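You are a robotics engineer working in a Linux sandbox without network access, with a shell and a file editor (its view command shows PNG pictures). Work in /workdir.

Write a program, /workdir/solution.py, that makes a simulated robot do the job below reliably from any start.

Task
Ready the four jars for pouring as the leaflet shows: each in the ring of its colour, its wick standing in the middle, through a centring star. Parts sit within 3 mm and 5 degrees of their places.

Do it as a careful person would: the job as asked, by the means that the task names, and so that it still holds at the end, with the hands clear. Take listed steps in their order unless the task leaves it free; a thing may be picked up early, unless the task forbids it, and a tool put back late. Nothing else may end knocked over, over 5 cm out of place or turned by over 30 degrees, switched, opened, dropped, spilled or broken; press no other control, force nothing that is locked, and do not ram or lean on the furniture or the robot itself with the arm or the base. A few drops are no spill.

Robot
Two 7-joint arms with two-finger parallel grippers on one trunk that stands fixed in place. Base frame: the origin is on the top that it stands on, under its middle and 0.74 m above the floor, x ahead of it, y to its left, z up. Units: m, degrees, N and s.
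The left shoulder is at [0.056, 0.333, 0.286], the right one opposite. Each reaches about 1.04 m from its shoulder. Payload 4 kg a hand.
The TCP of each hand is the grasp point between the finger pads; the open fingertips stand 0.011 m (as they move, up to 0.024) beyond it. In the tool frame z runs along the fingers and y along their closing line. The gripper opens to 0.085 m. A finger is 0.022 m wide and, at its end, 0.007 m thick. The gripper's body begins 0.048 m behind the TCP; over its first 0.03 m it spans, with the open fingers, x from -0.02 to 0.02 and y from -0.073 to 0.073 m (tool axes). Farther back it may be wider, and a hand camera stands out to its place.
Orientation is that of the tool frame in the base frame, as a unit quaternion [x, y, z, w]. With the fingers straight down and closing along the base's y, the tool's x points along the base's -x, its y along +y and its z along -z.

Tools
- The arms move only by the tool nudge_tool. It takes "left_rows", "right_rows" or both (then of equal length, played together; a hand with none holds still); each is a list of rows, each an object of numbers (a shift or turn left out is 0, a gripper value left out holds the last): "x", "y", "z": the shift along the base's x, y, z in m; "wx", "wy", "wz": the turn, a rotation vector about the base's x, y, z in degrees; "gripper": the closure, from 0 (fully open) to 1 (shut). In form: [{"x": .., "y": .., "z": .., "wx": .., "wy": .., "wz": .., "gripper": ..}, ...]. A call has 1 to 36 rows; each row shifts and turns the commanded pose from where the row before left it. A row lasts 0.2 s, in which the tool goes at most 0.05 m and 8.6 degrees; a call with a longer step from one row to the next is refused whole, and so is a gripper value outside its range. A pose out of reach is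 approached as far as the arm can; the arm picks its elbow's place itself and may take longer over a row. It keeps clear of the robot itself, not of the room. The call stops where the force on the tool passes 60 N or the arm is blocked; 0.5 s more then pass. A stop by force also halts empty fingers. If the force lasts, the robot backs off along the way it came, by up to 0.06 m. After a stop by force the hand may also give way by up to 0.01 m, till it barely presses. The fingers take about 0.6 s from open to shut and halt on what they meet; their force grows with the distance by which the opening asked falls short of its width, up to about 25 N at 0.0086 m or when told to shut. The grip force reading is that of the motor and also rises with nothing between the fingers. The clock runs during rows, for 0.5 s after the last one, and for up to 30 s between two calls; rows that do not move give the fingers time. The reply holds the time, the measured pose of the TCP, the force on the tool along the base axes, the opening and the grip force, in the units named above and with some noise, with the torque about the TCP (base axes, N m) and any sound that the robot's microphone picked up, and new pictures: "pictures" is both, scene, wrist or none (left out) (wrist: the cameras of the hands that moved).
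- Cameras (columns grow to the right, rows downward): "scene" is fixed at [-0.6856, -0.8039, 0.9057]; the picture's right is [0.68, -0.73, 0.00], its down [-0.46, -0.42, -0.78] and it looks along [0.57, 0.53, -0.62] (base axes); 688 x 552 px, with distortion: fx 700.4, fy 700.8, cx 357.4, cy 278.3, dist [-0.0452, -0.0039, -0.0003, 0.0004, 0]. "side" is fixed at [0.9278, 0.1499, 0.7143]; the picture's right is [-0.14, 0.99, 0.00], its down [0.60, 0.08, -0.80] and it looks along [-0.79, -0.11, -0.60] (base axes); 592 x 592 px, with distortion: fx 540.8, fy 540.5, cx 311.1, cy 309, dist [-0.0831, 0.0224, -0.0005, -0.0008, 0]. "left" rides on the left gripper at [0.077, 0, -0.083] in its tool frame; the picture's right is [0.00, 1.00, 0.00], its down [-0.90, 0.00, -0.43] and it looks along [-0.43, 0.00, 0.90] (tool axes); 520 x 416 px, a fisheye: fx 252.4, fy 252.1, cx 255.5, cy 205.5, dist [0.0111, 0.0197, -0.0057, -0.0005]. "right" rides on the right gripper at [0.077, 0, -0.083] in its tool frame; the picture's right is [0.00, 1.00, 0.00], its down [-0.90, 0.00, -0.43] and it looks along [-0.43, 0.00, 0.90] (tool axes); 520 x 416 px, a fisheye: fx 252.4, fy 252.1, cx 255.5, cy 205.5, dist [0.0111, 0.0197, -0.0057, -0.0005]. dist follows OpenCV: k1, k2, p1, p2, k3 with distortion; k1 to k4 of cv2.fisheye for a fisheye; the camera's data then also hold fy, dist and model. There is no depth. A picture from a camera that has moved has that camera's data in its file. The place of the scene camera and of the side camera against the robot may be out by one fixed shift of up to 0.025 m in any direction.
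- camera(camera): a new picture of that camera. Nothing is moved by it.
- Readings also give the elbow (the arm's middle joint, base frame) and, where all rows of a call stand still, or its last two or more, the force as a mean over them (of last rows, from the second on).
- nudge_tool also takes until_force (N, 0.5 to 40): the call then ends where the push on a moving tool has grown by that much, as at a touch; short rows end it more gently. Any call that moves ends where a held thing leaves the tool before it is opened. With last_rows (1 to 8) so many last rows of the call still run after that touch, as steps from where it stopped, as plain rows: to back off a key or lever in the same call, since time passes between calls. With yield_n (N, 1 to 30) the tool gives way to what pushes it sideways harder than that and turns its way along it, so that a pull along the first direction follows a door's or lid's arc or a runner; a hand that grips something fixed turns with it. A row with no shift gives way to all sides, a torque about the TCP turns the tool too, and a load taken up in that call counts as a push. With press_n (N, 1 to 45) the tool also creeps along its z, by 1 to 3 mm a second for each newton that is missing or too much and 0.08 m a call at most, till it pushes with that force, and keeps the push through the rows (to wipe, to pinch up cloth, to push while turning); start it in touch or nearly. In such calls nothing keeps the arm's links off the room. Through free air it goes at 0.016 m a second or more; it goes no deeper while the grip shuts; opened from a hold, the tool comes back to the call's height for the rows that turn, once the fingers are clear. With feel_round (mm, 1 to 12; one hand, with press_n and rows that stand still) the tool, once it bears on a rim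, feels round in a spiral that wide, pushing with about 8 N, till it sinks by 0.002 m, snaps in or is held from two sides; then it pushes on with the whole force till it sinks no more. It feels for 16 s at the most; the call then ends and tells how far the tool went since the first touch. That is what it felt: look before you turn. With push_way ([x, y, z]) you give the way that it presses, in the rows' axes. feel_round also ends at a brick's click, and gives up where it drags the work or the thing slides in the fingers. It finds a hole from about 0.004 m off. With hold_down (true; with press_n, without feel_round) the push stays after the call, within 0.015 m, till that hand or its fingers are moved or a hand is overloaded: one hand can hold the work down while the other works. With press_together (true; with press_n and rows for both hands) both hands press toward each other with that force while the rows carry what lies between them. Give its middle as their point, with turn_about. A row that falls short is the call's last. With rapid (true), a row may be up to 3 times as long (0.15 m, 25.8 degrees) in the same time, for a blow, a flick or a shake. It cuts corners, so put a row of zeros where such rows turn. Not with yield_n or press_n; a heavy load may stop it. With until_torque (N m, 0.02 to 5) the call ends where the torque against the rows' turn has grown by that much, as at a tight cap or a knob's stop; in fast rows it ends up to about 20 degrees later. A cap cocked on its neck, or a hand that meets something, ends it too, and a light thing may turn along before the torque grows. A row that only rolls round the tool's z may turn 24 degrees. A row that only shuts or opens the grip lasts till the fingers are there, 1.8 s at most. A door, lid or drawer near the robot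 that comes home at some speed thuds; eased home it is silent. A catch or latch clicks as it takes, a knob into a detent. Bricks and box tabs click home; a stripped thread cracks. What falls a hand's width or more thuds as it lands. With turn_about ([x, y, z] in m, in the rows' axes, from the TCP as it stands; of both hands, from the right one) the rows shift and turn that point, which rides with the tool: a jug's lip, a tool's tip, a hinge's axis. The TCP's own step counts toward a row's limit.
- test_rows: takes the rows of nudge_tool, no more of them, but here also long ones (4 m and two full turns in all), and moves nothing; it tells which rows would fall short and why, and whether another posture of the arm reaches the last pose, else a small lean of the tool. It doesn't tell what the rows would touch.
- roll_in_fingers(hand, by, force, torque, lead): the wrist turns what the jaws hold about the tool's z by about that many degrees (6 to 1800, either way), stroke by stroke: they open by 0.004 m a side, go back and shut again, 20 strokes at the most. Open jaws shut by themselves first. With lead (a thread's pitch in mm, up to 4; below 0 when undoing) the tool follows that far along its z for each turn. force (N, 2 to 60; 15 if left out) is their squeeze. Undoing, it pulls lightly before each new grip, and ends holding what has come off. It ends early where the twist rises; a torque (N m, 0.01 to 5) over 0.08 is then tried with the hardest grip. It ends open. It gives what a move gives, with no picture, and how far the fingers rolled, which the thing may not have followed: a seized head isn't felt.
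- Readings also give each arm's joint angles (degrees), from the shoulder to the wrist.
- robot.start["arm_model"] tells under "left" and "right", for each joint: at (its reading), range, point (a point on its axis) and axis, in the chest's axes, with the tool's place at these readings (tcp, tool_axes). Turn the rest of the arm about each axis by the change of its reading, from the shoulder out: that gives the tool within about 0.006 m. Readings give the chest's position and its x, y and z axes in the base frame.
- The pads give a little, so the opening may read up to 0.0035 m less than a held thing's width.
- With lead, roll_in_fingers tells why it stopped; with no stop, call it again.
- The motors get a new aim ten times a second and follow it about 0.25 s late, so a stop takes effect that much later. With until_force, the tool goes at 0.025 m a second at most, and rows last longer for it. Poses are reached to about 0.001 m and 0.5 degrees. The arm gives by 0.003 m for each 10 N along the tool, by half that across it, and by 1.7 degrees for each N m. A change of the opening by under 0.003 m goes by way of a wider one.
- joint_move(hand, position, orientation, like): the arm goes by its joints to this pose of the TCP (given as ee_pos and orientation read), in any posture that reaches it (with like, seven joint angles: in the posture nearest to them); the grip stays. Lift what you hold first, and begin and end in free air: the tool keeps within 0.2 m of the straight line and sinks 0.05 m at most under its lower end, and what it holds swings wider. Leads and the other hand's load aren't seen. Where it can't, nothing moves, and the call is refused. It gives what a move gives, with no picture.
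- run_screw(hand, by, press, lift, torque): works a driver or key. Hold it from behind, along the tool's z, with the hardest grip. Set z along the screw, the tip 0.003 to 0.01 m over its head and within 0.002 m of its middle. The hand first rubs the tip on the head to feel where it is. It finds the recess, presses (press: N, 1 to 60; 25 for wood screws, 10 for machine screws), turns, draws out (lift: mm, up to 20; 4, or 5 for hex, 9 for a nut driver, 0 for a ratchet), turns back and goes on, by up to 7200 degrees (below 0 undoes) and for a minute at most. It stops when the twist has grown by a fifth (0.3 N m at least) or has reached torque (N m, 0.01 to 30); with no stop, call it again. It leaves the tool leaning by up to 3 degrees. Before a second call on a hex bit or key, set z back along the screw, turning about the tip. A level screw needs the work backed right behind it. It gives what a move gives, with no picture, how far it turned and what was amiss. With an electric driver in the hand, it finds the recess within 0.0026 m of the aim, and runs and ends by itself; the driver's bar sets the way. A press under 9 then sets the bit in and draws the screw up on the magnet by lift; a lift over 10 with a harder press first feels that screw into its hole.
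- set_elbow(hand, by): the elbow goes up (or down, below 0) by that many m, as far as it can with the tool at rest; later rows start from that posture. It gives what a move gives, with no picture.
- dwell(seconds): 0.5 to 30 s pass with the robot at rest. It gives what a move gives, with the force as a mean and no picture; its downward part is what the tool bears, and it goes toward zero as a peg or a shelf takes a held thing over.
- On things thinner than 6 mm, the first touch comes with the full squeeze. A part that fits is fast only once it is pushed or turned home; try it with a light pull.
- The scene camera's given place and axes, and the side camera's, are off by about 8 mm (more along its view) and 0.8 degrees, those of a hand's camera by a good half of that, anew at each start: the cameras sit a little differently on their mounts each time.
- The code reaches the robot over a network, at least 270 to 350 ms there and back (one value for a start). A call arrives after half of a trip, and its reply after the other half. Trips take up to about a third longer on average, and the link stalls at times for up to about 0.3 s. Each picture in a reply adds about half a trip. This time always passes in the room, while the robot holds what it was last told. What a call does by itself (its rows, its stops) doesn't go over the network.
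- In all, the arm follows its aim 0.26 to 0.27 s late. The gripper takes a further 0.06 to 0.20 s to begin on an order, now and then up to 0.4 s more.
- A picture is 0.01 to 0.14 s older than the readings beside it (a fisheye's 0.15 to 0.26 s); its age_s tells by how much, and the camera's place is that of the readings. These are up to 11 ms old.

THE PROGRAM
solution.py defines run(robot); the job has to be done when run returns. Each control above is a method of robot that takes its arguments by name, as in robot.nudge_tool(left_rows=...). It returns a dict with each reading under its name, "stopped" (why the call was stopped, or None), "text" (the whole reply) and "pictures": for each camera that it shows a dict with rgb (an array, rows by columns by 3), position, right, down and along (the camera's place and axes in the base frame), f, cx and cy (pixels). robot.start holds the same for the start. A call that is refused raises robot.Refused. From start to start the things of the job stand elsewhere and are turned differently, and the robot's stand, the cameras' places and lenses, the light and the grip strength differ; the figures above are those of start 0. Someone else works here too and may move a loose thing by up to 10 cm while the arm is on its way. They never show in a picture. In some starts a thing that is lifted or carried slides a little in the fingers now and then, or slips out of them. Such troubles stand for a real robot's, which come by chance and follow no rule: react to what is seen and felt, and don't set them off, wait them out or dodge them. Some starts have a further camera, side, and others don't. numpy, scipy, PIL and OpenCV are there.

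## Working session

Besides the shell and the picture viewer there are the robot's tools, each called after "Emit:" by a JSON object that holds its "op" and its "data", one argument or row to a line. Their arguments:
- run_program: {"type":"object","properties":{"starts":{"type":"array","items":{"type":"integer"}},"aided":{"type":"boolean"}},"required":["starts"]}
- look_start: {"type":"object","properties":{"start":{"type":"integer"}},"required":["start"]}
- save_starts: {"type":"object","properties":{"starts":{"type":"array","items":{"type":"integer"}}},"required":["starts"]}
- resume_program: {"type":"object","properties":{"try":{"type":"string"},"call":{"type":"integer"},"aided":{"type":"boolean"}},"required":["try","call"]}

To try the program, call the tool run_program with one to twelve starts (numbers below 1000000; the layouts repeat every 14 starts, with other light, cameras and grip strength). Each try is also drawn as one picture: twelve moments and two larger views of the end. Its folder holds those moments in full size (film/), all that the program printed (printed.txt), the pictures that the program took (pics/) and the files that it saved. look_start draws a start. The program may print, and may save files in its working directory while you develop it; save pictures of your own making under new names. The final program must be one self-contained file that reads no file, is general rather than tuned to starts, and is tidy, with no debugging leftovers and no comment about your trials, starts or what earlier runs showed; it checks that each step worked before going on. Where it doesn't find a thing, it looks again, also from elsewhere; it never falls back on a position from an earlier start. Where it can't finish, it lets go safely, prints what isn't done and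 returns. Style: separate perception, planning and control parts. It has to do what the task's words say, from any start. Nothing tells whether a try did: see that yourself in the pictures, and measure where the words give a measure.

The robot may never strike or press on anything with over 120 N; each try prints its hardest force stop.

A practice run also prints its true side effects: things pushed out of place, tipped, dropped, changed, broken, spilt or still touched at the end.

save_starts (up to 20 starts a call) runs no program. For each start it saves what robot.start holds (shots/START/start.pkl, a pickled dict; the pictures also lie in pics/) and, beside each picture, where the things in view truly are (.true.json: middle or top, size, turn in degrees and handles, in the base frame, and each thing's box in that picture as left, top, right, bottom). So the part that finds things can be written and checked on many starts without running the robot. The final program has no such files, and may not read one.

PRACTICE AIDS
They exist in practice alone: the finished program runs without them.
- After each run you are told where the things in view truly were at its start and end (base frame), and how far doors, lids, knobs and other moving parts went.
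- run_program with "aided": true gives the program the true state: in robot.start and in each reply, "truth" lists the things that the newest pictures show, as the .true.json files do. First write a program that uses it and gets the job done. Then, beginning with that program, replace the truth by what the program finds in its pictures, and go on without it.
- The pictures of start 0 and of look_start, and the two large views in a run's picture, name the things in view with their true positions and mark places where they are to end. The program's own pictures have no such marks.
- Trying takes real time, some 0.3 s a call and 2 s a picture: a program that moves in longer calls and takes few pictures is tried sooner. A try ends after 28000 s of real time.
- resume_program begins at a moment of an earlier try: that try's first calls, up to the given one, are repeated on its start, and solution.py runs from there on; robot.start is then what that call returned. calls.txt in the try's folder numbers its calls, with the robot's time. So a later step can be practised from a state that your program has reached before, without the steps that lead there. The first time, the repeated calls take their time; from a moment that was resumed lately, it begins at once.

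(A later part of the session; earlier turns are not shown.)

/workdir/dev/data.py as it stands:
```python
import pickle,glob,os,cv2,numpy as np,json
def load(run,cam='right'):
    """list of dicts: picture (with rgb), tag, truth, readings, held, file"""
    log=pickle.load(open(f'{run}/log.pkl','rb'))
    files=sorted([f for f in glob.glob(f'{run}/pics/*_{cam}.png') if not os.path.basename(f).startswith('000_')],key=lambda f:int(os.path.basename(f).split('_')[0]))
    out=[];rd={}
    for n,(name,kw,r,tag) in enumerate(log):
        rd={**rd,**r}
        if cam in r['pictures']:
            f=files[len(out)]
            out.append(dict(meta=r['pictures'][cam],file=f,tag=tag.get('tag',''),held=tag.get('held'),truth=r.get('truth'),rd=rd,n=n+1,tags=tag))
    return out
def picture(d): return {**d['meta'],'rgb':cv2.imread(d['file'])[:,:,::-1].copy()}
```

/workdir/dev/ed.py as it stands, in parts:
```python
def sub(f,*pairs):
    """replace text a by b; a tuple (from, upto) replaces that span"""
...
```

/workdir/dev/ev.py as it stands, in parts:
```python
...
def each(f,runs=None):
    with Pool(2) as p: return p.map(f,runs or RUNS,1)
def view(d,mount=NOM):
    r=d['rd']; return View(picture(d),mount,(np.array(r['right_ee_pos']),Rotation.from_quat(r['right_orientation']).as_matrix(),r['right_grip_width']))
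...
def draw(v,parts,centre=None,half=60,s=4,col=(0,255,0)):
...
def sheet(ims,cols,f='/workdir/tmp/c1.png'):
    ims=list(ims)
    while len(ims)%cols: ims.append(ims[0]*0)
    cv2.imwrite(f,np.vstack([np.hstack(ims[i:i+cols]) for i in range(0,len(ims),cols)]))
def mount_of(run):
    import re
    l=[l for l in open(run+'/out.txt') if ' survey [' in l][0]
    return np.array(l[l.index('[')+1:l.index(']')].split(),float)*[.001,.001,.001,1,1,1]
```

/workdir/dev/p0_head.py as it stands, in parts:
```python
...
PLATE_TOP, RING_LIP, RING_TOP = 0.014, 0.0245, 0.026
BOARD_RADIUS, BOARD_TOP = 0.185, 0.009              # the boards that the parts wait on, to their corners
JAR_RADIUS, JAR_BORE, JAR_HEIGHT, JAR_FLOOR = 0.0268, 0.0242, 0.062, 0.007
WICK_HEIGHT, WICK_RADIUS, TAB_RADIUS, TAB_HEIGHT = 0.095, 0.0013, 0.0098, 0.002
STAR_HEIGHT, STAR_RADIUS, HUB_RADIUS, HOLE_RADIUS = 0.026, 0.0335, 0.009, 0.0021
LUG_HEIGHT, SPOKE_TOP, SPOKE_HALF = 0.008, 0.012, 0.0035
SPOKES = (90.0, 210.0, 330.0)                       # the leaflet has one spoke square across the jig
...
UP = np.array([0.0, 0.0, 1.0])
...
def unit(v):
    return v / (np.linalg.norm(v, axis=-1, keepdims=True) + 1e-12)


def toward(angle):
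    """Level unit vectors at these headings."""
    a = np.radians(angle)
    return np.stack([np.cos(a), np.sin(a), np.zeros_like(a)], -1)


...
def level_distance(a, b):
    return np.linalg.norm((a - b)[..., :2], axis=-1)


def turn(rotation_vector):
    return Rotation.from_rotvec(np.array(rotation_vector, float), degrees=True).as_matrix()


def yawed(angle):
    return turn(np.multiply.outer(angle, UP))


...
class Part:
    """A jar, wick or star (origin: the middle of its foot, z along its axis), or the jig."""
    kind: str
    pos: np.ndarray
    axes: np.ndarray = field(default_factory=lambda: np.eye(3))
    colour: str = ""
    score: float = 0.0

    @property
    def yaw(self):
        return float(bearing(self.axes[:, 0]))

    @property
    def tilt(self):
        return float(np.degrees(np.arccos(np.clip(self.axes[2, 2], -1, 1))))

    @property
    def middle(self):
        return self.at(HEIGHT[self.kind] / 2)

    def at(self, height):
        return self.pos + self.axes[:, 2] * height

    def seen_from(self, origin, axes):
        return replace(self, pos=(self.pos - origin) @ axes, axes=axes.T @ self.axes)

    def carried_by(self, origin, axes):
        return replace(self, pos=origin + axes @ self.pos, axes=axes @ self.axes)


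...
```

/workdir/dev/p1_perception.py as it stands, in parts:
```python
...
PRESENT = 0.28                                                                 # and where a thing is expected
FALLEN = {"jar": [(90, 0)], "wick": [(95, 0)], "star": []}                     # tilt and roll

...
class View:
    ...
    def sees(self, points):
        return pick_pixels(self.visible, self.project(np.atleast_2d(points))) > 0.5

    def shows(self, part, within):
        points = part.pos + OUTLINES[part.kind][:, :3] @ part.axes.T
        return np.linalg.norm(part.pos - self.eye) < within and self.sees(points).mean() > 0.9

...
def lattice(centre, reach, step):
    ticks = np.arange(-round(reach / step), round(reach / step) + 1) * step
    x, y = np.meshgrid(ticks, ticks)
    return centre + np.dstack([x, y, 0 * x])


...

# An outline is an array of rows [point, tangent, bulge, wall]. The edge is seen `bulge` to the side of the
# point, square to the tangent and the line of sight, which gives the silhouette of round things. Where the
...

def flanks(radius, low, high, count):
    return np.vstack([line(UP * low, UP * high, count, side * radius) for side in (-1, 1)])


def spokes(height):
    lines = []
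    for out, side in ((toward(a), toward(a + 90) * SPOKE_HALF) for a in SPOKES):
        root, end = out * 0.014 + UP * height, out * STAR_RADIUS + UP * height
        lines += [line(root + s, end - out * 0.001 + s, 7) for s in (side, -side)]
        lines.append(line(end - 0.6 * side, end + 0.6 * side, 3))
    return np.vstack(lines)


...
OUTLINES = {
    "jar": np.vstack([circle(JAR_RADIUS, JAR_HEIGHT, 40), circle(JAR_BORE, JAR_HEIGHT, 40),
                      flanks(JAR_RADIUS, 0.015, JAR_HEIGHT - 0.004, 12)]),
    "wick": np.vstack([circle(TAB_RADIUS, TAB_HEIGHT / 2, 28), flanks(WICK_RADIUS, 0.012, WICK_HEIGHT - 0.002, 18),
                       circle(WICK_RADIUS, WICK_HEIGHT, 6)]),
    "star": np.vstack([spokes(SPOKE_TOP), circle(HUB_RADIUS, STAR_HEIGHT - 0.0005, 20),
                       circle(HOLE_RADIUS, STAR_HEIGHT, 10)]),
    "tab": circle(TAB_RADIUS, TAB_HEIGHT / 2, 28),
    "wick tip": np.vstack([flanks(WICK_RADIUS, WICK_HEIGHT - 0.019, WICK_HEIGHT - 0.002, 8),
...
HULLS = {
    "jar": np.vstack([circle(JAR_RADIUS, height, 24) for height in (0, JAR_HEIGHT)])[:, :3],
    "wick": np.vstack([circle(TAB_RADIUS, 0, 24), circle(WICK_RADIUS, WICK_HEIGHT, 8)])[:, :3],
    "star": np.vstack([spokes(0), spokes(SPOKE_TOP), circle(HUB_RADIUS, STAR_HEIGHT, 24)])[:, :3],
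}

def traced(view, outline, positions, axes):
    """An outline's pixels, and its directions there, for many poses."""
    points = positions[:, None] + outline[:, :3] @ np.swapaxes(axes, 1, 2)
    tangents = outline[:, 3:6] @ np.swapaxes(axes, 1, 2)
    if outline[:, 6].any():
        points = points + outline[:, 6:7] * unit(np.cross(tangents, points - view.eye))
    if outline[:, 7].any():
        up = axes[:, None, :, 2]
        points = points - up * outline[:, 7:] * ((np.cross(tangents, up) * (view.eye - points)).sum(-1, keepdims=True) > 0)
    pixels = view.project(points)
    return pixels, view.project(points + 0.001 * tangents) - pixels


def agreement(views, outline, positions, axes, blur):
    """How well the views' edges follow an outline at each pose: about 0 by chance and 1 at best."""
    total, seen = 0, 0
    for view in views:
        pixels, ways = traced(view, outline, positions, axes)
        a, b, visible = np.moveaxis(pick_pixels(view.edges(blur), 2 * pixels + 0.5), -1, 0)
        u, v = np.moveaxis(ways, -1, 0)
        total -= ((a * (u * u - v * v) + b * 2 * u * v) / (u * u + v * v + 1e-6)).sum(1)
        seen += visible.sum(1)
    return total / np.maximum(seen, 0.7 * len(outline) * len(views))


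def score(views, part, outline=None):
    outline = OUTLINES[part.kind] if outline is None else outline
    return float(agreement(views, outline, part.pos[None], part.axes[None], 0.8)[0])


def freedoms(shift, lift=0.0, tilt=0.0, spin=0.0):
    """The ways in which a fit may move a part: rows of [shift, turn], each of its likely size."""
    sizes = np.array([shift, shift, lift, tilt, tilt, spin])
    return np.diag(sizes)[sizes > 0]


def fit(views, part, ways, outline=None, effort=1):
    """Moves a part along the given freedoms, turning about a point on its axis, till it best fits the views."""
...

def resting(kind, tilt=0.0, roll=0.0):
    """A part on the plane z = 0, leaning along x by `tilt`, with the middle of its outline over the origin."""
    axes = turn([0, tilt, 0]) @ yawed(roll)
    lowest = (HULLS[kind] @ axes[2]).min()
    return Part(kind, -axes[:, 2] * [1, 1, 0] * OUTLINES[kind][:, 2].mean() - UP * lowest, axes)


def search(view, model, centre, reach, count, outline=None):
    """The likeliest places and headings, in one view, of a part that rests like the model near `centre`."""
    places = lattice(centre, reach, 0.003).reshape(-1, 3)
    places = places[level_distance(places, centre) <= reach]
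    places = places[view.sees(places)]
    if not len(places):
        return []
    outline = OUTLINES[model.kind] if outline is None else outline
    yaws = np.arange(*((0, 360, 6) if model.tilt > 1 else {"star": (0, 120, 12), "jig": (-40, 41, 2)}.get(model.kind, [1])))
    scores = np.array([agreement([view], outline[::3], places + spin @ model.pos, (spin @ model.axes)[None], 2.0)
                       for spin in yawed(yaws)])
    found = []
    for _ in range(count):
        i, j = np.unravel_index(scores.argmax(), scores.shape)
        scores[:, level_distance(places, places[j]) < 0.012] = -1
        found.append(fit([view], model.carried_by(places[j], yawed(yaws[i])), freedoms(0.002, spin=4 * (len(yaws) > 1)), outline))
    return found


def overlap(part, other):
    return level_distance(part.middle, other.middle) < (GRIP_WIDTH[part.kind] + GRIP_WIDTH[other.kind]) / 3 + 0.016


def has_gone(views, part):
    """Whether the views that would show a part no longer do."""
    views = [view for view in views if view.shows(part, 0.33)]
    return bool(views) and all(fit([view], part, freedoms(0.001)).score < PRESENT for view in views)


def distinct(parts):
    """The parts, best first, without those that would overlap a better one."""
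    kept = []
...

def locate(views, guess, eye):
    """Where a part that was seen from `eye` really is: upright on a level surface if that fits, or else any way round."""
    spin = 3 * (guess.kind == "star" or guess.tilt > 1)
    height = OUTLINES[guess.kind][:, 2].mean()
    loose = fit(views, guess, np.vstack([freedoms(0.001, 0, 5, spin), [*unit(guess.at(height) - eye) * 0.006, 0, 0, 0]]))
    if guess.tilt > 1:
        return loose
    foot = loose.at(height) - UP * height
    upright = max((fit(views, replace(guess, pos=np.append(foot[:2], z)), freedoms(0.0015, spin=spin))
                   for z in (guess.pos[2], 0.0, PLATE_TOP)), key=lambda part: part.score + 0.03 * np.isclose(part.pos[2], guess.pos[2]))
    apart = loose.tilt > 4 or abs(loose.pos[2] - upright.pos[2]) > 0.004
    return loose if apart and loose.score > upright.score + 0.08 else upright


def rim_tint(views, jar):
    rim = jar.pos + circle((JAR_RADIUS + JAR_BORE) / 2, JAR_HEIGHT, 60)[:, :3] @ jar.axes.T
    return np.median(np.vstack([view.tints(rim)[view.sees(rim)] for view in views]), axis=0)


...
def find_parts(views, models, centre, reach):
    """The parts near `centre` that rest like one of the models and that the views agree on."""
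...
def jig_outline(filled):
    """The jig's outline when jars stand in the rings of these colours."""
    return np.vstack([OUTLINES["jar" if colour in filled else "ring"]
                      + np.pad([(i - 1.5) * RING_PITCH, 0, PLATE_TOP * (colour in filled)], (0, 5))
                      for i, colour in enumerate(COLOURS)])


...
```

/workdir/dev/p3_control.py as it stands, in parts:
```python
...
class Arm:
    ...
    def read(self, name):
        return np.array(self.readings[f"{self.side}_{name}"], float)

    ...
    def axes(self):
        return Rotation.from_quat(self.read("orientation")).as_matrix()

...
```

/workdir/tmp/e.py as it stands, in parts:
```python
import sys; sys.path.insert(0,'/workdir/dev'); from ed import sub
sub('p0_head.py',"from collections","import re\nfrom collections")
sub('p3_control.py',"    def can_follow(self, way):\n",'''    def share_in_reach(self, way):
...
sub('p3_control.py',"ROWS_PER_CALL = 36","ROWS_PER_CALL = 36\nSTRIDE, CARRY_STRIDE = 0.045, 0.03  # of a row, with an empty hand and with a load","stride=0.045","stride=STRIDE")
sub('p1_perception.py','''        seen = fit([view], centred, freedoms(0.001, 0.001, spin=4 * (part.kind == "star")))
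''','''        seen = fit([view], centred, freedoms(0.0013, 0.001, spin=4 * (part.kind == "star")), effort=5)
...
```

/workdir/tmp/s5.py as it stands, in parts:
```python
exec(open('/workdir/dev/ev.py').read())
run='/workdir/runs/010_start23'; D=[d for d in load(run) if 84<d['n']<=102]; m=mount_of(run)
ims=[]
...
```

```bash
cd /workdir
cat > tmp/f1.py <<'E'
exec(open('/workdir/dev/ev.py').read())
ims=[]
for run in ['runs/011_start35','runs/011_start36','runs/010_start23']:
    D=load(run); m=mount_of(run); n=0
    for d in D:
        T=[t for t in d['truth'] if t['name']=='class jar' and t['tilt']>60]
        if not T: continue
        v=view(d,m); c=np.array(T[0]['centre'])
        if not v.sees(c)[0] or np.linalg.norm(c-v.eye)>.36: continue
        if n==0: print(T[0])
        print(run[-7:],d['n'],d['tag'],d['rd']['clock'],c,T[0]['yaw'],T[0]['tilt'],round(np.linalg.norm(c-v.eye),2))
        if n<4: ims.append(draw(v,[],c,55,3))
        n+=1
        if n>7: break
sheet(ims,4)
E
python3 tmp/f1.py
```

```text
{'name': 'class jar', 'centre': [0.622, -0.132, 0.027], 'size': [0.054, 0.054, 0.062], 'yaw': -48.0, 'tilt': 90, 'foot_top_z': [-0.009, 0.063]}
start35 128 near 210.9 [ 0.62 -0.13  0.03] -48.0 90 0.25
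start35 131 near 215.6 [ 0.62 -0.13  0.03] -48.0 90 0.27
start35 134 oblique 219.6 [ 0.62 -0.13  0.03] -48.0 90 0.3
start35 137 oblique 224.1 [ 0.62 -0.13  0.03] -48.0 90 0.27
start35 153 near 250.2 [ 0.62 -0.13  0.03] -48.0 90 0.29
start35 162 oblique 262.5 [ 0.62 -0.13  0.03] -48.0 90 0.34
start35 177 near 284.1 [ 0.62 -0.13  0.03] -48.0 90 0.34
start35 278 near 437.3 [ 0.62 -0.13  0.03] -48.0 90 0.29
{'name': 'class jar', 'centre': [0.635, -0.119, 0.027], 'size': [0.054, 0.054, 0.062], 'yaw': -163.0, 'tilt': 90, 'foot_top_z': [-0.011, 0.064]}
start36 123 near 211.9 [ 0.64 -0.12  0.03] -163.0 90 0.27
start36 126 near 216.4 [ 0.64 -0.12  0.03] -163.0 90 0.24
start36 132 oblique 227.7 [ 0.64 -0.12  0.03] -163.0 90 0.25
start36 147 near 250.8 [ 0.64 -0.12  0.03] -163.0 90 0.29
start36 197 near 321.6 [ 0.64 -0.12  0.03] -163.0 90 0.33
start36 206 oblique 333.9 [ 0.64 -0.12  0.03] -163.0 90 0.31
start36 245 near 389.9 [ 0.64 -0.12  0.03] -163.0 90 0.31
{'name': 'class jar', 'centre': [0.654, -0.073, 0.027], 'size': [0.054, 0.054, 0.062], 'yaw': -136.0, 'tilt': 90, 'foot_top_z': [-0.011, 0.065]}
start23 87 take_stock 156.7 [ 0.65 -0.07  0.03] -136.0 90 0.28
start23 90 take_stock 161.9 [ 0.65 -0.07  0.03] -136.0 90 0.25
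start23 137 take_stock 350.9 [ 0.65 -0.07  0.03] -136.0 90 0.31
start23 198  559.6 [ 0.63 -0.05  0.03] -159.0 90 0.2
start23 199 line_up 559.6 [ 0.63 -0.05  0.03] -159.0 90 0.2
start23 210 inspect 577.5 [ 0.63 -0.05  0.03] -159.0 90 0.23
start23 213 pick 581.4 [ 0.63 -0.05  0.03] -159.0 90 0.35
start23 221  593.2 [ 0.63 -0.05  0.03] -159.0 90 0.18
```

View /workdir/tmp/c1.png

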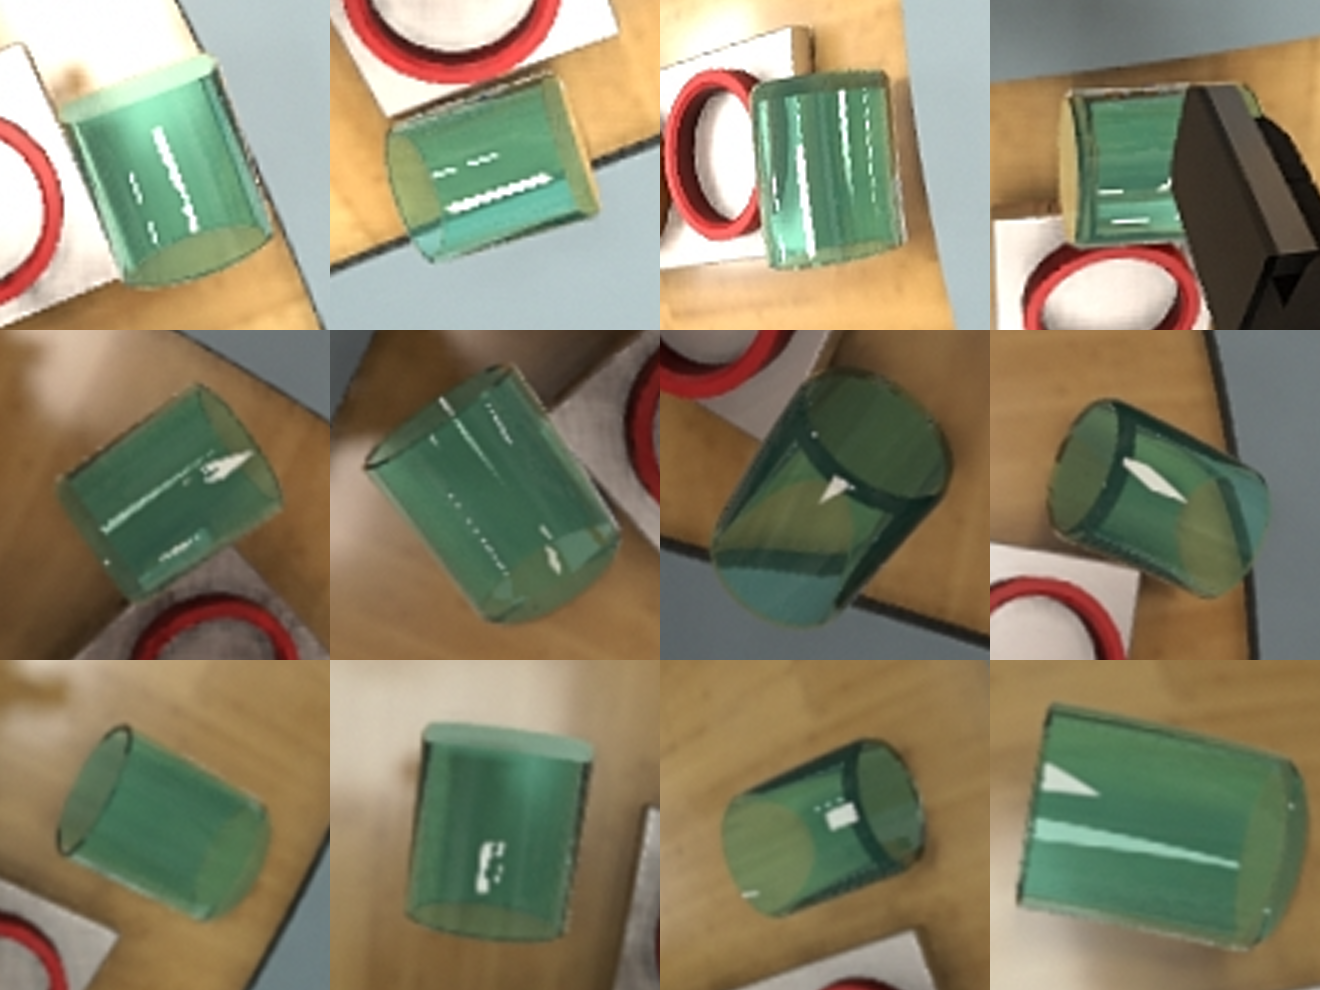

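```bash
cd /workdir && cat > tmp/cases.py <<'E'
exec(open('/workdir/dev/ev.py').read())
import re,ast
def cases():
    out=[]
    for run in ['runs/011_start30','runs/011_start33','runs/011_start35','runs/011_start36']:
        run='/workdir/'+run
        D=load(run); m=mount_of(run)
        groups=[];prev=''
        for d in D:
            if d['tag']=='near' and (prev!='near' or len(groups[-1])==2): groups.append([])
            if d['tag'] in('near','oblique'): groups[-1].append(d)
            prev=d['tag']
        L=[l for l in open(run+'/out.txt') if l.startswith('DROP')]
        assert len(L)==len(groups),(len(L),len(groups))
        for l,g in zip(L,groups):
            kind=l.split()[1]; at=np.array(l[l.index('[')+1:l.index(']')].split(),float)
            T=ast.literal_eval(l[l.index(']')+2:]); c,t=max(T,key=lambda x:x[1]-np.linalg.norm(x[0]-at))
            out.append(dict(run=run[-2:],kind=kind,at=at,c=np.array(c),tilt=t,g=g,m=m))
    run='/workdir/runs/010_start23'; D=load(run)
    out.append(dict(run='23',kind='jar',at=np.array([.64,-.1,.1]),c=np.array([.654,-.073,.027]),tilt=90,g=[d for d in D if d['n'] in(87,90)],m=mount_of(run)))
    return out
C=cases()
E
cat > tmp/f2.py <<'E'
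exec(open('/workdir/tmp/cases.py').read())
ims=[]
for c in C:
    if c['kind']!='jar' and c['tilt']>5:
        v=view(c['g'][-1],c['m']); im=draw(v,[],c['c'],55,2); cv2.putText(im,f"{c['run']} {c['tilt']}",(3,14),0,.5,(0,0,255),2); ims.append(im)
sheet(ims,6)
E
python3 tmp/f2.py
```

```text
(no output)
```

View /workdir/tmp/c1.png

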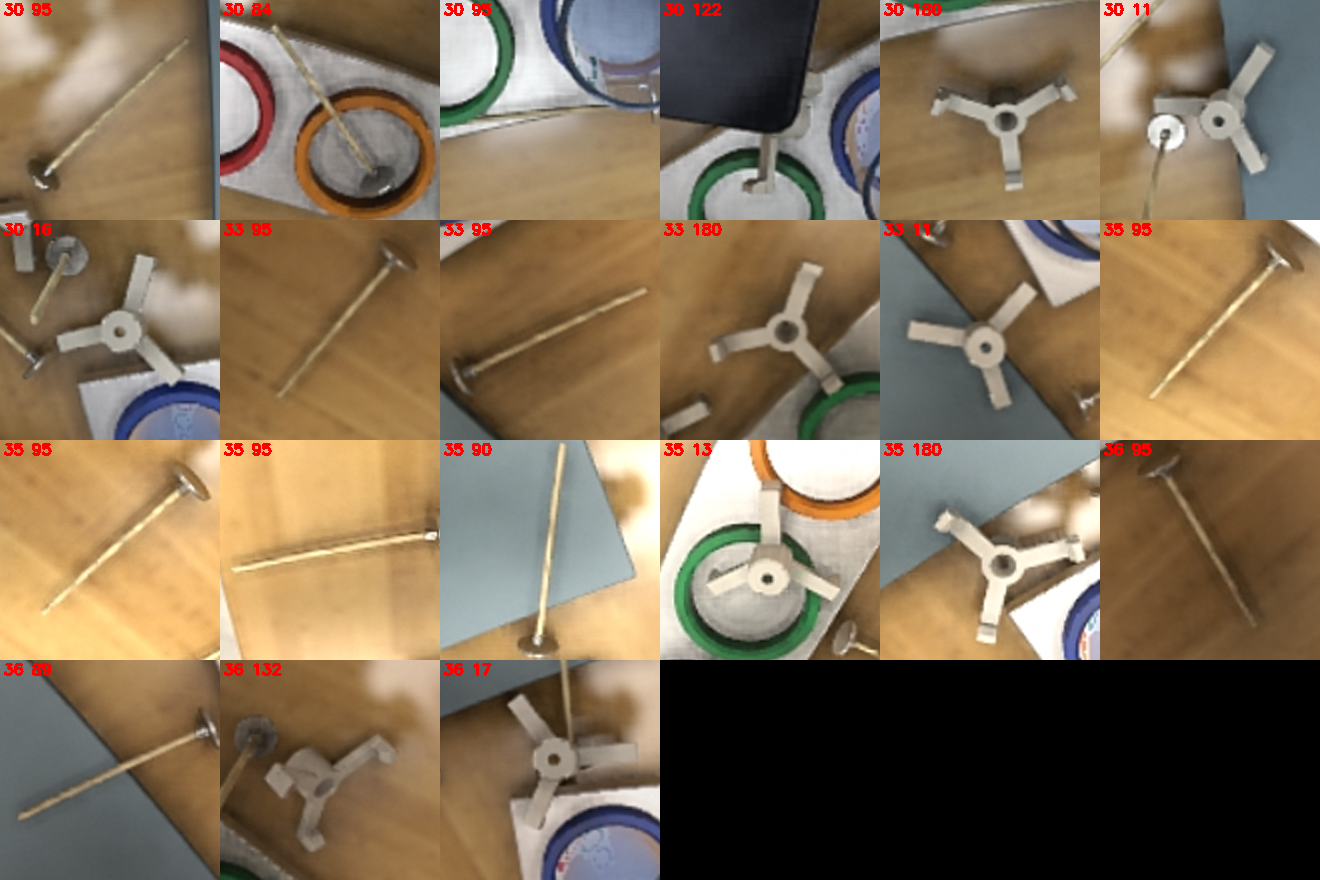

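```bash
cd /workdir && cat > tmp/f3.py <<'E'
exec(open('/workdir/tmp/cases.py').read())
K=sys.argv[1:]
def f(i):
    c=C[i]; V=[view(d,c['m']) for d in c['g'][:2]]; k=c['kind']; t=time.process_time()
    centre=c['at']*[1,1,0]+UP*BOARD_TOP
    F=find_parts(V,[resting(k)]+[resting(k,*p) for p in FALLEN[k]],centre,.22)
    T=[np.array(t['centre']) for d in c['g'] for t in d['truth'] if KIND.get(t['name'])==k]
    s=f"{i} {c['run']} {k} t{c['tilt']} z{c['c'][2]} vis{[int(v.sees(c['c'])[0]) for v in V]} cpu{time.process_time()-t:.0f}:"
    for p in F:
        e=p.middle-c['c']
        if np.linalg.norm(e)<.03: s+=f" HIT{(e*1e3).round()} t{p.tilt:.0f} s{p.score:.2f}"
        elif min(np.linalg.norm(p.middle-t) for t in T)>.012: s+=f" false(t{p.tilt:.0f} s{p.score:.2f})"
    return s
for s in each(f,[i for i,c in enumerate(C) if c['kind'] in K]): print(s)
E
python3 tmp/f3.py jar wick star
```

```text
0 30 jar t0 z0.031 vis[1, 1] cpu11: HIT[-0. -0.  0.] t0 s0.78
1 30 jar t0 z0.031 vis[1, 1] cpu11: HIT[ 0. -1.  0.] t0 s0.70
2 30 jar t0 z0.031 vis[1, 1] cpu12: HIT[-0. -0.  0.] t0 s0.81
3 30 wick t95 z0.006 vis[1, 1] cpu7: HIT[-0. -0.  0.] t93 s0.65 false(t99 s0.53) false(t0 s0.53) HIT[-14.  17.  -5.] t103 s0.47
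4 30 wick t84 z0.029 vis[1, 1] cpu7: HIT[ 0. -0. -2.] t82 s0.62 false(t91 s0.50)
5 30 wick t95 z0.02 vis[1, 1] cpu8: HIT[ 1.  0. -2.] t95 s0.61 false(t93 s0.47)
6 30 wick t0 z0.048 vis[1, 1] cpu7: HIT[-0.  1. -1.] t0 s0.60
7 30 star t122 z0.022 vis[1, 1] cpu1:
8 30 star t180 z0.013 vis[1, 1] cpu1:
9 30 star t11 z0.018 vis[1, 1] cpu1: HIT[5. 4. 1.] t11 s0.64
10 30 star t16 z0.017 vis[1, 1] cpu1: HIT[ 5. -5. -0.] t15 s0.68
11 33 jar t0 z0.031 vis[1, 1] cpu11: HIT[-1. -1.  0.] t0 s0.65
12 33 jar t0 z0.031 vis[1, 1] cpu11: HIT[-0.  0.  0.] t0 s0.79
13 33 wick t0 z0.048 vis[1, 1] cpu8: HIT[-0. -0. -1.] t0 s0.71 false(t97 s0.48)
14 33 wick t95 z0.006 vis[1, 1] cpu7: HIT[1. 1. 1.] t94 s0.68 false(t99 s0.51)
15 33 wick t95 z0.006 vis[1, 1] cpu7: HIT[-1.  1.  1.] t96 s0.69 false(t91 s0.51) false(t88 s0.49)
16 33 wick t0 z0.057 vis[1, 1] cpu8: HIT[ 0. -0. -1.] t0 s0.62
17 33 star t0 z0.013 vis[1, 1] cpu1: HIT[ 7. -2.  0.] t0 s0.59
18 33 star t180 z0.013 vis[1, 1] cpu1:
19 33 star t11 z0.018 vis[1, 1] cpu2: HIT[-6.  3. -0.] t11 s0.61
20 33 star t0 z0.022 vis[1, 1] cpu1: HIT[3. 5. 0.] t0 s0.65
21 35 jar t0 z0.031 vis[1, 1] cpu11: HIT[-0. -0.  0.] t0 s0.79
22 35 jar t90 z0.027 vis[1, 1] cpu10: false(t93 s0.67) false(t85 s0.64) HIT[ 1. -2. -5.] t91 s0.64 false(t87 s0.63)
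23 35 wick t95 z0.006 vis[1, 1] cpu7: HIT[12.  4.  6.] t86 s0.58 false(t94 s0.54) false(t111 s0.48) false(t87 s0.47)
24 35 wick t95 z0.006 vis[1, 1] cpu7: HIT[1. 1. 2.] t90 s0.66 HIT[19. 20.  4.] t91 s0.57
25 35 wick t95 z0.006 vis[1, 1] cpu7: HIT[-1. -1. -2.] t83 s0.64 HIT[-13. -17.   1.] t92 s0.49
26 35 wick t90 z0.01 vis[1, 1] cpu7: HIT[-1.  0.  0.] t90 s0.61 false(t86 s0.50)
27 35 star t0 z0.013 vis[1, 1] cpu1: HIT[ 6.  4. -0.] t0 s0.64
28 35 star t13 z0.035 vis[1, 1] cpu1: HIT[-6.  2. -2.] t14 s0.63
29 35 star t180 z0.013 vis[1, 1] cpu1:
30 35 star t0 z0.022 vis[1, 1] cpu1: HIT[6. 3. 0.] t0 s0.69
31 36 jar t0 z0.031 vis[1, 1] cpu10: HIT[-0.  0.  0.] t0 s0.68
32 36 jar t0 z0.031 vis[1, 1] cpu10: HIT[0. 1. 0.] t0 s0.81
33 36 jar t90 z0.027 vis[1, 1] cpu11: false(t91 s0.59)
34 36 wick t95 z0.006 vis[1, 1] cpu8: HIT[15.  7.  5.] t86 s0.56 false(t83 s0.50) false(t98 s0.46)
35 36 wick t0 z0.048 vis[1, 1] cpu7: HIT[ 0. -0. -1.] t0 s0.69 false(t94 s0.57) false(t96 s0.55) false(t104 s0.50) false(t106 s0.49)
36 36 wick t0 z0.048 vis[1, 1] cpu7: HIT[-0. -0. -1.] t0 s0.70 false(t101 s0.51) false(t97 s0.46)
37 36 wick t89 z0.011 vis[1, 1] cpu7: HIT[ 3. -7.  1.] t106 s0.61
38 36 star t132 z0.012 vis[1, 1] cpu1:
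39 36 star t17 z0.024 vis[1, 1] cpu1: HIT[ 1.  6. -1.] t16 s0.47
40 36 star t0 z0.022 vis[1, 1] cpu1: HIT[4. 6. 0.] t0 s0.66
41 36 star t0 z0.022 vis[1, 1] cpu1: HIT[-3.  6.  0.] t0 s0.67
42 23 jar t90 z0.027 vis[1, 1] cpu10: false(t89 s0.66)
```

```bash
cd /workdir && cp -r dev dev_bak1 && cat dev/ed.py && cd dev && python3 - <<'E'
from ed import sub
sub('p1_perception.py',
'FALLEN = {"jar": [(90, 0)], "wick": [(95, 0)], "star": []}                     # tilt and roll',
'FALLEN = {"jar": [90], "wick": [95], "star": [132, 180]}                       # the tilts at which parts can lie',
'points = part.pos + OUTLINES[part.kind][:, :3] @ part.axes.T','points = part.pos + outline_of(part)[:, :3] @ part.axes.T',
('# An outline is an array','def flanks'),
'''# An outline is an array of rows [point, tangent, bulge, wall, weight]. The edge is seen `bulge` to the side of
# the point, square to the tangent and the line of sight, which gives the silhouette of round things. Where the
# wall under the edge (on the tangent's right) faces the camera, the outline drops to that wall's foot.

def circle(radius, height, count, x=0.0, wall=0.0, sense=1):
    angles = np.arange(count) * 360 / count
    return np.column_stack([toward(angles) * radius + [x, 0, height], toward(angles + 90 * sense),
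                            np.tile([0, wall, 1], (count, 1))])


def line(start, end, count, bulge=0.0, weight=1.0):
    points = np.linspace(start, end, count)
    return np.column_stack([points, np.tile([*unit(np.subtract(end, start)), bulge, 0, weight], (count, 1))])


''',
('def flanks','def spokes'),
'''def flanks(radius, low, high, count, weight=1.0):
    return np.vstack([line(UP * low, UP * high, count, side * radius, weight) for side in (-1, 1)])


def overrun(radius, length, count):
    """Counts against edges that run on past a part's ends, as those of the boards do."""
    return np.vstack([flanks(radius, low, low + 0.024, count, -1.3) for low in (-0.029, length + 0.005)])


''',
'''    "tab": circle(''','''    "fallen jar": np.vstack([circle(JAR_RADIUS, JAR_HEIGHT, 30), circle(JAR_BORE, JAR_HEIGHT, 30), circle(JAR_RADIUS, 0, 30),
                             flanks(JAR_RADIUS, 0.003, JAR_HEIGHT - 0.003, 21), overrun(JAR_RADIUS, JAR_HEIGHT, 6)]),
    "fallen wick": np.vstack([circle(TAB_RADIUS, TAB_HEIGHT / 2, 24), flanks(WICK_RADIUS, 0.012, WICK_HEIGHT - 0.002, 21),
                              circle(WICK_RADIUS, WICK_HEIGHT, 3), overrun(WICK_RADIUS, WICK_HEIGHT, 6)]),
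    "fallen star": np.vstack([spokes(LUG_HEIGHT), circle(FUNNEL_RADIUS, LUG_HEIGHT, 18)]),
    "tab": circle(''',
'def traced(view','''def outline_of(part):
    return OUTLINES[f"fallen {part.kind}" if part.fallen else part.kind]


def underside(part):
    return part.pos[2] + (HULLS[part.kind] @ part.axes[2]).min()


def traced(view''',
'''        total -= ((a * (u * u - v * v) + b * 2 * u * v) / (u * u + v * v + 1e-6)).sum(1)
        seen += visible.sum(1)
    return total / np.maximum(seen, 0.7 * len(outline) * len(views))''',
'''        total -= ((a * (u * u - v * v) + b * 2 * u * v) / (u * u + v * v + 1e-6)) @ outline[:, 8]
        seen += visible[:, expected].sum(1)
    return total / np.maximum(seen, 0.7 * expected.sum() * len(views))''',
'    total, seen = 0, 0\n','    total, seen, expected = 0, 0, outline[:, 8] > 0\n',
'''def score(views, part, outline=None):
    outline = OUTLINES[part.kind] if''','''def score(views, part, outline=None):
    outline = outline_of(part) if''',
'''    outline = OUTLINES[part.kind] if outline is None else outline
    pivot''','''    outline = outline_of(part) if outline is None else outline
    pivot''',
('def resting','def search'),
'''def resting(kind, tilt=0.0):
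    """A part on the plane z = 0, tilted so that its y rises, with the middle of its outline over the origin."""
    part = Part(kind, np.zeros(3), turn([tilt, 0, 0]))
    return replace(part, pos=-part.at(outline_of(part)[:, 2].mean()) * [1, 1, 0] - UP * underside(part))


''',
'outline = OUTLINES[model.kind] if','outline = outline_of(model) if',
'(0, 360, 6) if model.tilt > 1 else','(0, 360, 6) if 1 < model.tilt < 179 else',
('def locate','def rim_tint'),
'''def locate(views, guess, eye):
    """Where a part that was seen from `eye` really is: on a level surface if that fits, or else any way round."""
    spin = 3 * (guess.kind == "star" or guess.tilt > 1)
    height = outline_of(guess)[:, 2].mean()
    sight = unit(guess.at(height) - eye)
    loose = fit(views, guess, np.vstack([freedoms(0.001, 0, 5, spin), [*sight * 0.006, 0, 0, 0]]))
    rises = np.array([underside(guess), 0.0, PLATE_TOP]) - underside(guess)
    level = max((fit(views, replace(guess, pos=guess.pos + sight * rise / sight[2]), freedoms(0.002, spin=spin)) for rise in rises),
                key=lambda part: part.score + 0.03 * np.isclose(part.pos[2], guess.pos[2]))
    apart = abs(loose.tilt - level.tilt) > 4 or abs(loose.pos[2] - level.pos[2]) > 0.004
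    return loose if apart and loose.score > level.score + 0.08 else level


''',
'PLATE_TOP * (colour in filled)], (0, 5))','PLATE_TOP * (colour in filled)], (0, 6))')
sub('p0_head.py','''    @property
    def middle''','''    @property
    def fallen(self):
        return self.tilt > 60

    @property
    def middle''',
'STAR_HEIGHT, STAR_RADIUS, HUB_RADIUS, HOLE_RADIUS = 0.026, 0.0335, 0.009, 0.0021','STAR_HEIGHT, STAR_RADIUS, HUB_RADIUS, HOLE_RADIUS, FUNNEL_RADIUS = 0.026, 0.0335, 0.009, 0.0021, 0.0055')
E
cd .. && sed -i 's/resting(k,\*p)/resting(k,p)/' tmp/f3.py && python3 tmp/f3.py jar wick star
```

```text
def sub(f,*pairs):
    """replace text a by b; a tuple (from, upto) replaces that span"""
    f='/workdir/dev/'+f; s=open(f).read()
    for a,b in zip(pairs[::2],pairs[1::2]):
        if isinstance(a,tuple):
            i=s.index(a[0]); j=s.index(a[1],i+1); s=s[:i]+b+s[j:]
        else:
            assert a in s,a; s=s.replace(a,b)
    open(f,'w').write(s)
0 30 jar t0 z0.031 vis[1, 1] cpu15: HIT[-0.  0.  0.] t0 s0.78
1 30 jar t0 z0.031 vis[1, 1] cpu16: HIT[ 0. -1.  0.] t0 s0.70
2 30 jar t0 z0.031 vis[1, 1] cpu14: HIT[-0. -0.  0.] t0 s0.81
3 30 wick t95 z0.006 vis[1, 1] cpu10: HIT[-0.  0. -0.] t95 s0.64
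4 30 wick t84 z0.029 vis[1, 1] cpu9: false(t95 s0.47)
5 30 wick t95 z0.02 vis[1, 1] cpu11: false(t95 s0.45)
6 30 wick t0 z0.048 vis[1, 1] cpu10: HIT[-0.  1. -1.] t0 s0.60 false(t94 s0.50)
7 30 star t122 z0.022 vis[1, 1] cpu7: false(t130 s0.66) false(t132 s0.62) false(t128 s0.58) false(t130 s0.52) false(t129 s0.48) false(t127 s0.44)
8 30 star t180 z0.013 vis[1, 1] cpu7: false(t126 s0.73) false(t132 s0.67) false(t134 s0.65) false(t127 s0.59) HIT[ 7.  2. -0.] t180 s0.57 false(t126 s0.54) false(t135 s0.53) false(t132 s0.53)
9 30 star t11 z0.018 vis[1, 1] cpu8: false(t133 s0.72) HIT[5. 4. 1.] t11 s0.64 false(t130 s0.62) false(t132 s0.56) false(t139 s0.54) false(t132 s0.50) false(t132 s0.43) false(t132 s0.42)
10 30 star t16 z0.017 vis[1, 1] cpu8: false(t125 s0.85) HIT[ 5. -5. -0.] t15 s0.68 false(t122 s0.67) false(t126 s0.63) false(t120 s0.61) false(t126 s0.57) false(t126 s0.56) false(t134 s0.50) false(t132 s0.49) false(t132 s0.45)
11 33 jar t0 z0.031 vis[1, 1] cpu15: HIT[-1. -1.  0.] t0 s0.65
12 33 jar t0 z0.031 vis[1, 1] cpu16: HIT[-0.  0.  0.] t0 s0.79
13 33 wick t0 z0.048 vis[1, 1] cpu10: HIT[-0. -0. -1.] t0 s0.71
14 33 wick t95 z0.006 vis[1, 1] cpu9: HIT[ 1.  1. -0.] t95 s0.74 false(t95 s0.48)
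15 33 wick t95 z0.006 vis[1, 1] cpu9: HIT[-0.  1. -0.] t95 s0.76 false(t95 s0.49)
16 33 wick t0 z0.057 vis[1, 1] cpu9: HIT[ 0. -0. -1.] t0 s0.62
17 33 star t0 z0.013 vis[1, 1] cpu6: false(t127 s0.93) false(t132 s0.71) false(t126 s0.67) false(t137 s0.59) HIT[ 7. -2.  0.] t0 s0.59 false(t127 s0.50) false(t132 s0.43)
18 33 star t180 z0.013 vis[1, 1] cpu6: false(t136 s1.01) false(t137 s1.01) false(t137 s0.97) false(t137 s0.88) HIT[ 1. -7.  0.] t180 s0.54
19 33 star t11 z0.018 vis[1, 1] cpu6: false(t132 s0.88) false(t128 s0.88) false(t127 s0.82) false(t132 s0.78) false(t132 s0.63) HIT[-6.  3. -0.] t11 s0.61
20 33 star t0 z0.022 vis[1, 1] cpu6: false(t127 s0.79) false(t128 s0.79) false(t128 s0.79) HIT[3. 5. 0.] t0 s0.65 false(t131 s0.52)
21 35 jar t0 z0.031 vis[1, 1] cpu13: HIT[-0. -0.  0.] t0 s0.79
22 35 jar t90 z0.027 vis[1, 1] cpu16: HIT[ 0. -0. -0.] t90 s0.59
23 35 wick t95 z0.006 vis[1, 1] cpu10: HIT[ 0.  1. -0.] t95 s0.82
24 35 wick t95 z0.006 vis[1, 1] cpu9: HIT[ 1.  1. -0.] t95 s0.77 false(t95 s0.47)
25 35 wick t95 z0.006 vis[1, 1] cpu9: HIT[-12. -17.  -0.] t95 s0.54 false(t95 s0.48)
26 35 wick t90 z0.01 vis[1, 1] cpu9: false(t88 s0.62) false(t90 s0.46)
27 35 star t0 z0.013 vis[1, 1] cpu7: false(t132 s0.66) false(t132 s0.65) HIT[6. 4. 0.] t0 s0.64 false(t132 s0.61) false(t123 s0.60) false(t128 s0.57) false(t131 s0.54) false(t132 s0.53) false(t132 s0.51)
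28 35 star t13 z0.035 vis[1, 1] cpu6: false(t137 s1.03) false(t137 s1.01) false(t138 s1.01) false(t125 s0.71) HIT[-6.  2. -2.] t14 s0.63
29 35 star t180 z0.013 vis[1, 1] cpu6: false(t138 s1.03) false(t138 s1.03) false(t138 s1.02) false(t138 s1.00) false(t132 s0.69) false(t132 s0.63) false(t132 s0.62)
30 35 star t0 z0.022 vis[1, 1] cpu6: HIT[6. 3. 0.] t0 s0.69 false(t132 s0.62) false(t132 s0.62) false(t122 s0.61) false(t132 s0.57) false(t121 s0.51) false(t132 s0.47)
31 36 jar t0 z0.031 vis[1, 1] cpu16: HIT[-0.  0.  0.] t0 s0.69
32 36 jar t0 z0.031 vis[1, 1] cpu16: HIT[0. 1. 0.] t0 s0.81
33 36 jar t90 z0.027 vis[1, 1] cpu17:
34 36 wick t95 z0.006 vis[1, 1] cpu10: false(t95 s0.49)
35 36 wick t0 z0.048 vis[1, 1] cpu9: HIT[ 0. -0. -1.] t0 s0.69 false(t95 s0.52) false(t95 s0.50)
36 36 wick t0 z0.048 vis[1, 1] cpu10: HIT[-0. -0. -1.] t0 s0.70 false(t95 s0.53)
37 36 wick t89 z0.011 vis[1, 1] cpu8: HIT[-1. -1. -0.] t87 s0.82
38 36 star t132 z0.012 vis[1, 1] cpu6: false(t136 s0.94) false(t132 s0.66) false(t127 s0.62) false(t127 s0.62) false(t124 s0.60) false(t127 s0.60) false(t132 s0.50) false(t132 s0.43)
39 36 star t17 z0.024 vis[1, 1] cpu5: false(t136 s1.01) false(t136 s1.00) false(t137 s1.00) false(t131 s0.61) false(t132 s0.56) HIT[ 1.  6. -1.] t16 s0.47
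40 36 star t0 z0.022 vis[1, 1] cpu6: false(t139 s0.90) false(t139 s0.86) false(t130 s0.76) false(t132 s0.70) HIT[4. 6. 0.] t0 s0.66 false(t132 s0.52)
41 36 star t0 z0.022 vis[1, 1] cpu6: false(t125 s0.83) false(t128 s0.74) false(t128 s0.74) false(t132 s0.70) HIT[-3.  6.  0.] t0 s0.67 false(t121 s0.64) false(t132 s0.55)
42 23 jar t90 z0.027 vis[1, 1] cpu14:
```

```bash
cd /workdir/dev && python3 - <<'E'
from ed import sub
sub('p1_perception.py',
'''    "fallen star": np.vstack([spokes(LUG_HEIGHT), circle(FUNNEL_RADIUS, LUG_HEIGHT, 18)]),''',
'''    "fallen star": np.vstack([spokes(LUG_HEIGHT), circle(FUNNEL_RADIUS, LUG_HEIGHT, 18)] + [
        line(toward(a) * 0.04 + UP * LUG_HEIGHT, toward(a) * 0.06 + UP * LUG_HEIGHT, 6, weight=-3) for a in SPOKES]),''',
('def search','def overlap'),
'''def search(view, model, centre, reach, count, outline=None):
    """The likeliest places and headings, in one view, of a part that rests like the model near `centre`."""
    places = lattice(centre, reach, 0.003).reshape(-1, 3)
    places = places[level_distance(places, centre) <= reach]
    places = places[view.sees(places)]
    if not len(places):
        return []
    outline = outline_of(model) if outline is None else outline
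    yaws = np.arange(*((0, 360, 8) if 1 < model.tilt < 179 else {"star": (0, 120, 12), "jig": (-40, 41, 2)}.get(model.kind, [1])))
    spin = 3.0 * (len(yaws) > 1)

    def rate(places, yaws, outline, blur):
        return agreement([view], outline, places + yawed(yaws) @ model.pos, yawed(yaws) @ model.axes, blur)

    rough = np.array([rate(places, [yaw], outline[::3], 2.0) for yaw in yaws])
    likely = np.argsort(-rough.max(0))[:1200]
    poses = np.column_stack([places, yaws[rough.argmax(0)]])[likely]
    scores, random = np.zeros(len(poses)), np.random.default_rng(0)
    for size in np.linspace(1, 0.3, 12):
        trials = poses + size * random.normal(0, [0.0012, 0.0012, 0, spin], poses.shape)
        rated = rate(trials[:, :3], trials[:, 3], outline, 0.8)
        poses, scores = np.where((rated > scores)[:, None], trials, poses), np.maximum(rated, scores)
    found = []
    for _ in range(count):
        best = poses[scores.argmax()]
        scores[level_distance(poses, best) < 0.012] = -1
        found.append(fit([view], model.carried_by(best[:3], yawed(best[3])), freedoms(0.0015, spin=spin), outline))
    return found


''')
E
cd .. && python3 - <<'E'
s=open('tmp/f3.py').read()
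s=s.replace('''    for p in F:''','''    fs=[]
    for p in F:''').replace('''s+=f" false(t{p.tilt:.0f} s{p.score:.2f})"''','''fs.append(f"t{p.tilt:.0f}:{p.score:.2f}")''').replace("    return s","    return s+(' F '+' '.join(fs[:2]) if fs else '')").replace(" vis{[int(v.sees(c['c'])[0]) for v in V]}","")
open('tmp/f3.py','w').write(s)
E
python3 tmp/f3.py jar wick star
```

```text
0 30 jar t0 z0.031 cpu14: HIT[-0.  0.  0.] t0 s0.79
1 30 jar t0 z0.031 cpu14: HIT[ 0. -1.  0.] t0 s0.71
2 30 jar t0 z0.031 cpu14: HIT[-0. -0.  0.] t0 s0.81
3 30 wick t95 z0.006 cpu8: F t105:0.70
4 30 wick t84 z0.029 cpu8: HIT[-1. -0. -4.] t86 s0.75 F t95:0.50
5 30 wick t95 z0.02 cpu9: F t95:0.48
6 30 wick t0 z0.048 cpu9: HIT[-0.  1. -1.] t0 s0.60 F t95:0.47
7 30 star t122 z0.022 cpu8: F t137:0.67 t132:0.60
8 30 star t180 z0.013 cpu7: HIT[ 7.  1. -0.] t180 s0.62 F t126:0.86 t121:0.72
9 30 star t11 z0.018 cpu7: HIT[5. 4. 1.] t11 s0.64 F t122:0.64 t122:0.57
10 30 star t16 z0.017 cpu7: HIT[ 5. -5. -0.] t15 s0.68 F t124:0.71 t128:0.56
11 33 jar t0 z0.031 cpu12: HIT[-2.  4.  0.] t10 s0.76
12 33 jar t0 z0.031 cpu13: HIT[-0.  0.  0.] t0 s0.79
13 33 wick t0 z0.048 cpu8: HIT[-0. -0. -1.] t0 s0.71
14 33 wick t95 z0.006 cpu8: HIT[ 1.  1. -0.] t95 s0.74
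15 33 wick t95 z0.006 cpu8: HIT[-0.  1. -0.] t95 s0.76 F t95:0.48 t88:0.46
16 33 wick t0 z0.057 cpu7: HIT[ 0. -0. -1.] t0 s0.62
17 33 star t0 z0.013 cpu8: HIT[ 7. -2. -0.] t0 s0.59 F t130:0.75 t125:0.70
18 33 star t180 z0.013 cpu7: HIT[ 0. -7.  0.] t180 s0.61 F t124:0.88 t126:0.74
19 33 star t11 z0.018 cpu7: HIT[-6.  3. -0.] t11 s0.61 F t132:0.68 t132:0.64
20 33 star t0 z0.022 cpu7: HIT[3. 5. 0.] t0 s0.65 F t132:0.54 t134:0.50
21 35 jar t0 z0.031 cpu13: HIT[-0. -0.  0.] t0 s0.79
22 35 jar t90 z0.027 cpu14: HIT[-0. -0. -0.] t90 s0.63
23 35 wick t95 z0.006 cpu8: HIT[ 0.  1. -0.] t95 s0.83 F t91:0.55
24 35 wick t95 z0.006 cpu8: HIT[ 1.  1. -0.] t95 s0.78 HIT[22. 16. 10.] t84 s0.48 F t20:0.58 t95:0.46
25 35 wick t95 z0.006 cpu9: HIT[-0. -1. -0.] t95 s0.80 HIT[-12. -17.  -0.] t95 s0.54 F t95:0.48 t95:0.45
26 35 wick t90 z0.01 cpu7: HIT[-1.  1. -1.] t90 s0.72
27 35 star t0 z0.013 cpu7: HIT[6. 4. 0.] t0 s0.64 F t128:0.88 t121:0.74
28 35 star t13 z0.035 cpu9: HIT[-6.  2. -2.] t14 s0.63 F t129:0.71 t130:0.69
29 35 star t180 z0.013 cpu8: HIT[ 9. -5.  5.] t162 s0.60 F t126:0.81 t121:0.70
30 35 star t0 z0.022 cpu8: HIT[6. 3. 0.] t0 s0.69 F t128:1.01 t119:0.80
31 36 jar t0 z0.031 cpu15: HIT[-0.  0.  0.] t0 s0.69
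32 36 jar t0 z0.031 cpu15: HIT[0. 1. 0.] t0 s0.81
33 36 jar t90 z0.027 cpu15:
34 36 wick t95 z0.006 cpu9: F t95:0.46
35 36 wick t0 z0.048 cpu8: HIT[ 0. -0. -1.] t0 s0.69 F t95:0.52 t95:0.50
36 36 wick t0 z0.048 cpu10: HIT[-0. -0. -1.] t0 s0.70 F t17:0.60 t95:0.53
37 36 wick t89 z0.011 cpu8: F t18:0.45
38 36 star t132 z0.012 cpu8: F t127:0.65 t129:0.65
39 36 star t17 z0.024 cpu7: HIT[-22.   4.   0.] t132 s0.49 F t136:0.74 t132:0.64
40 36 star t0 z0.022 cpu8: HIT[4. 6. 0.] t0 s0.66 F t127:0.69 t125:0.69
41 36 star t0 z0.022 cpu8: HIT[-3.  6.  0.] t0 s0.67 F t126:0.66 t132:0.58
42 23 jar t90 z0.027 cpu13:
```

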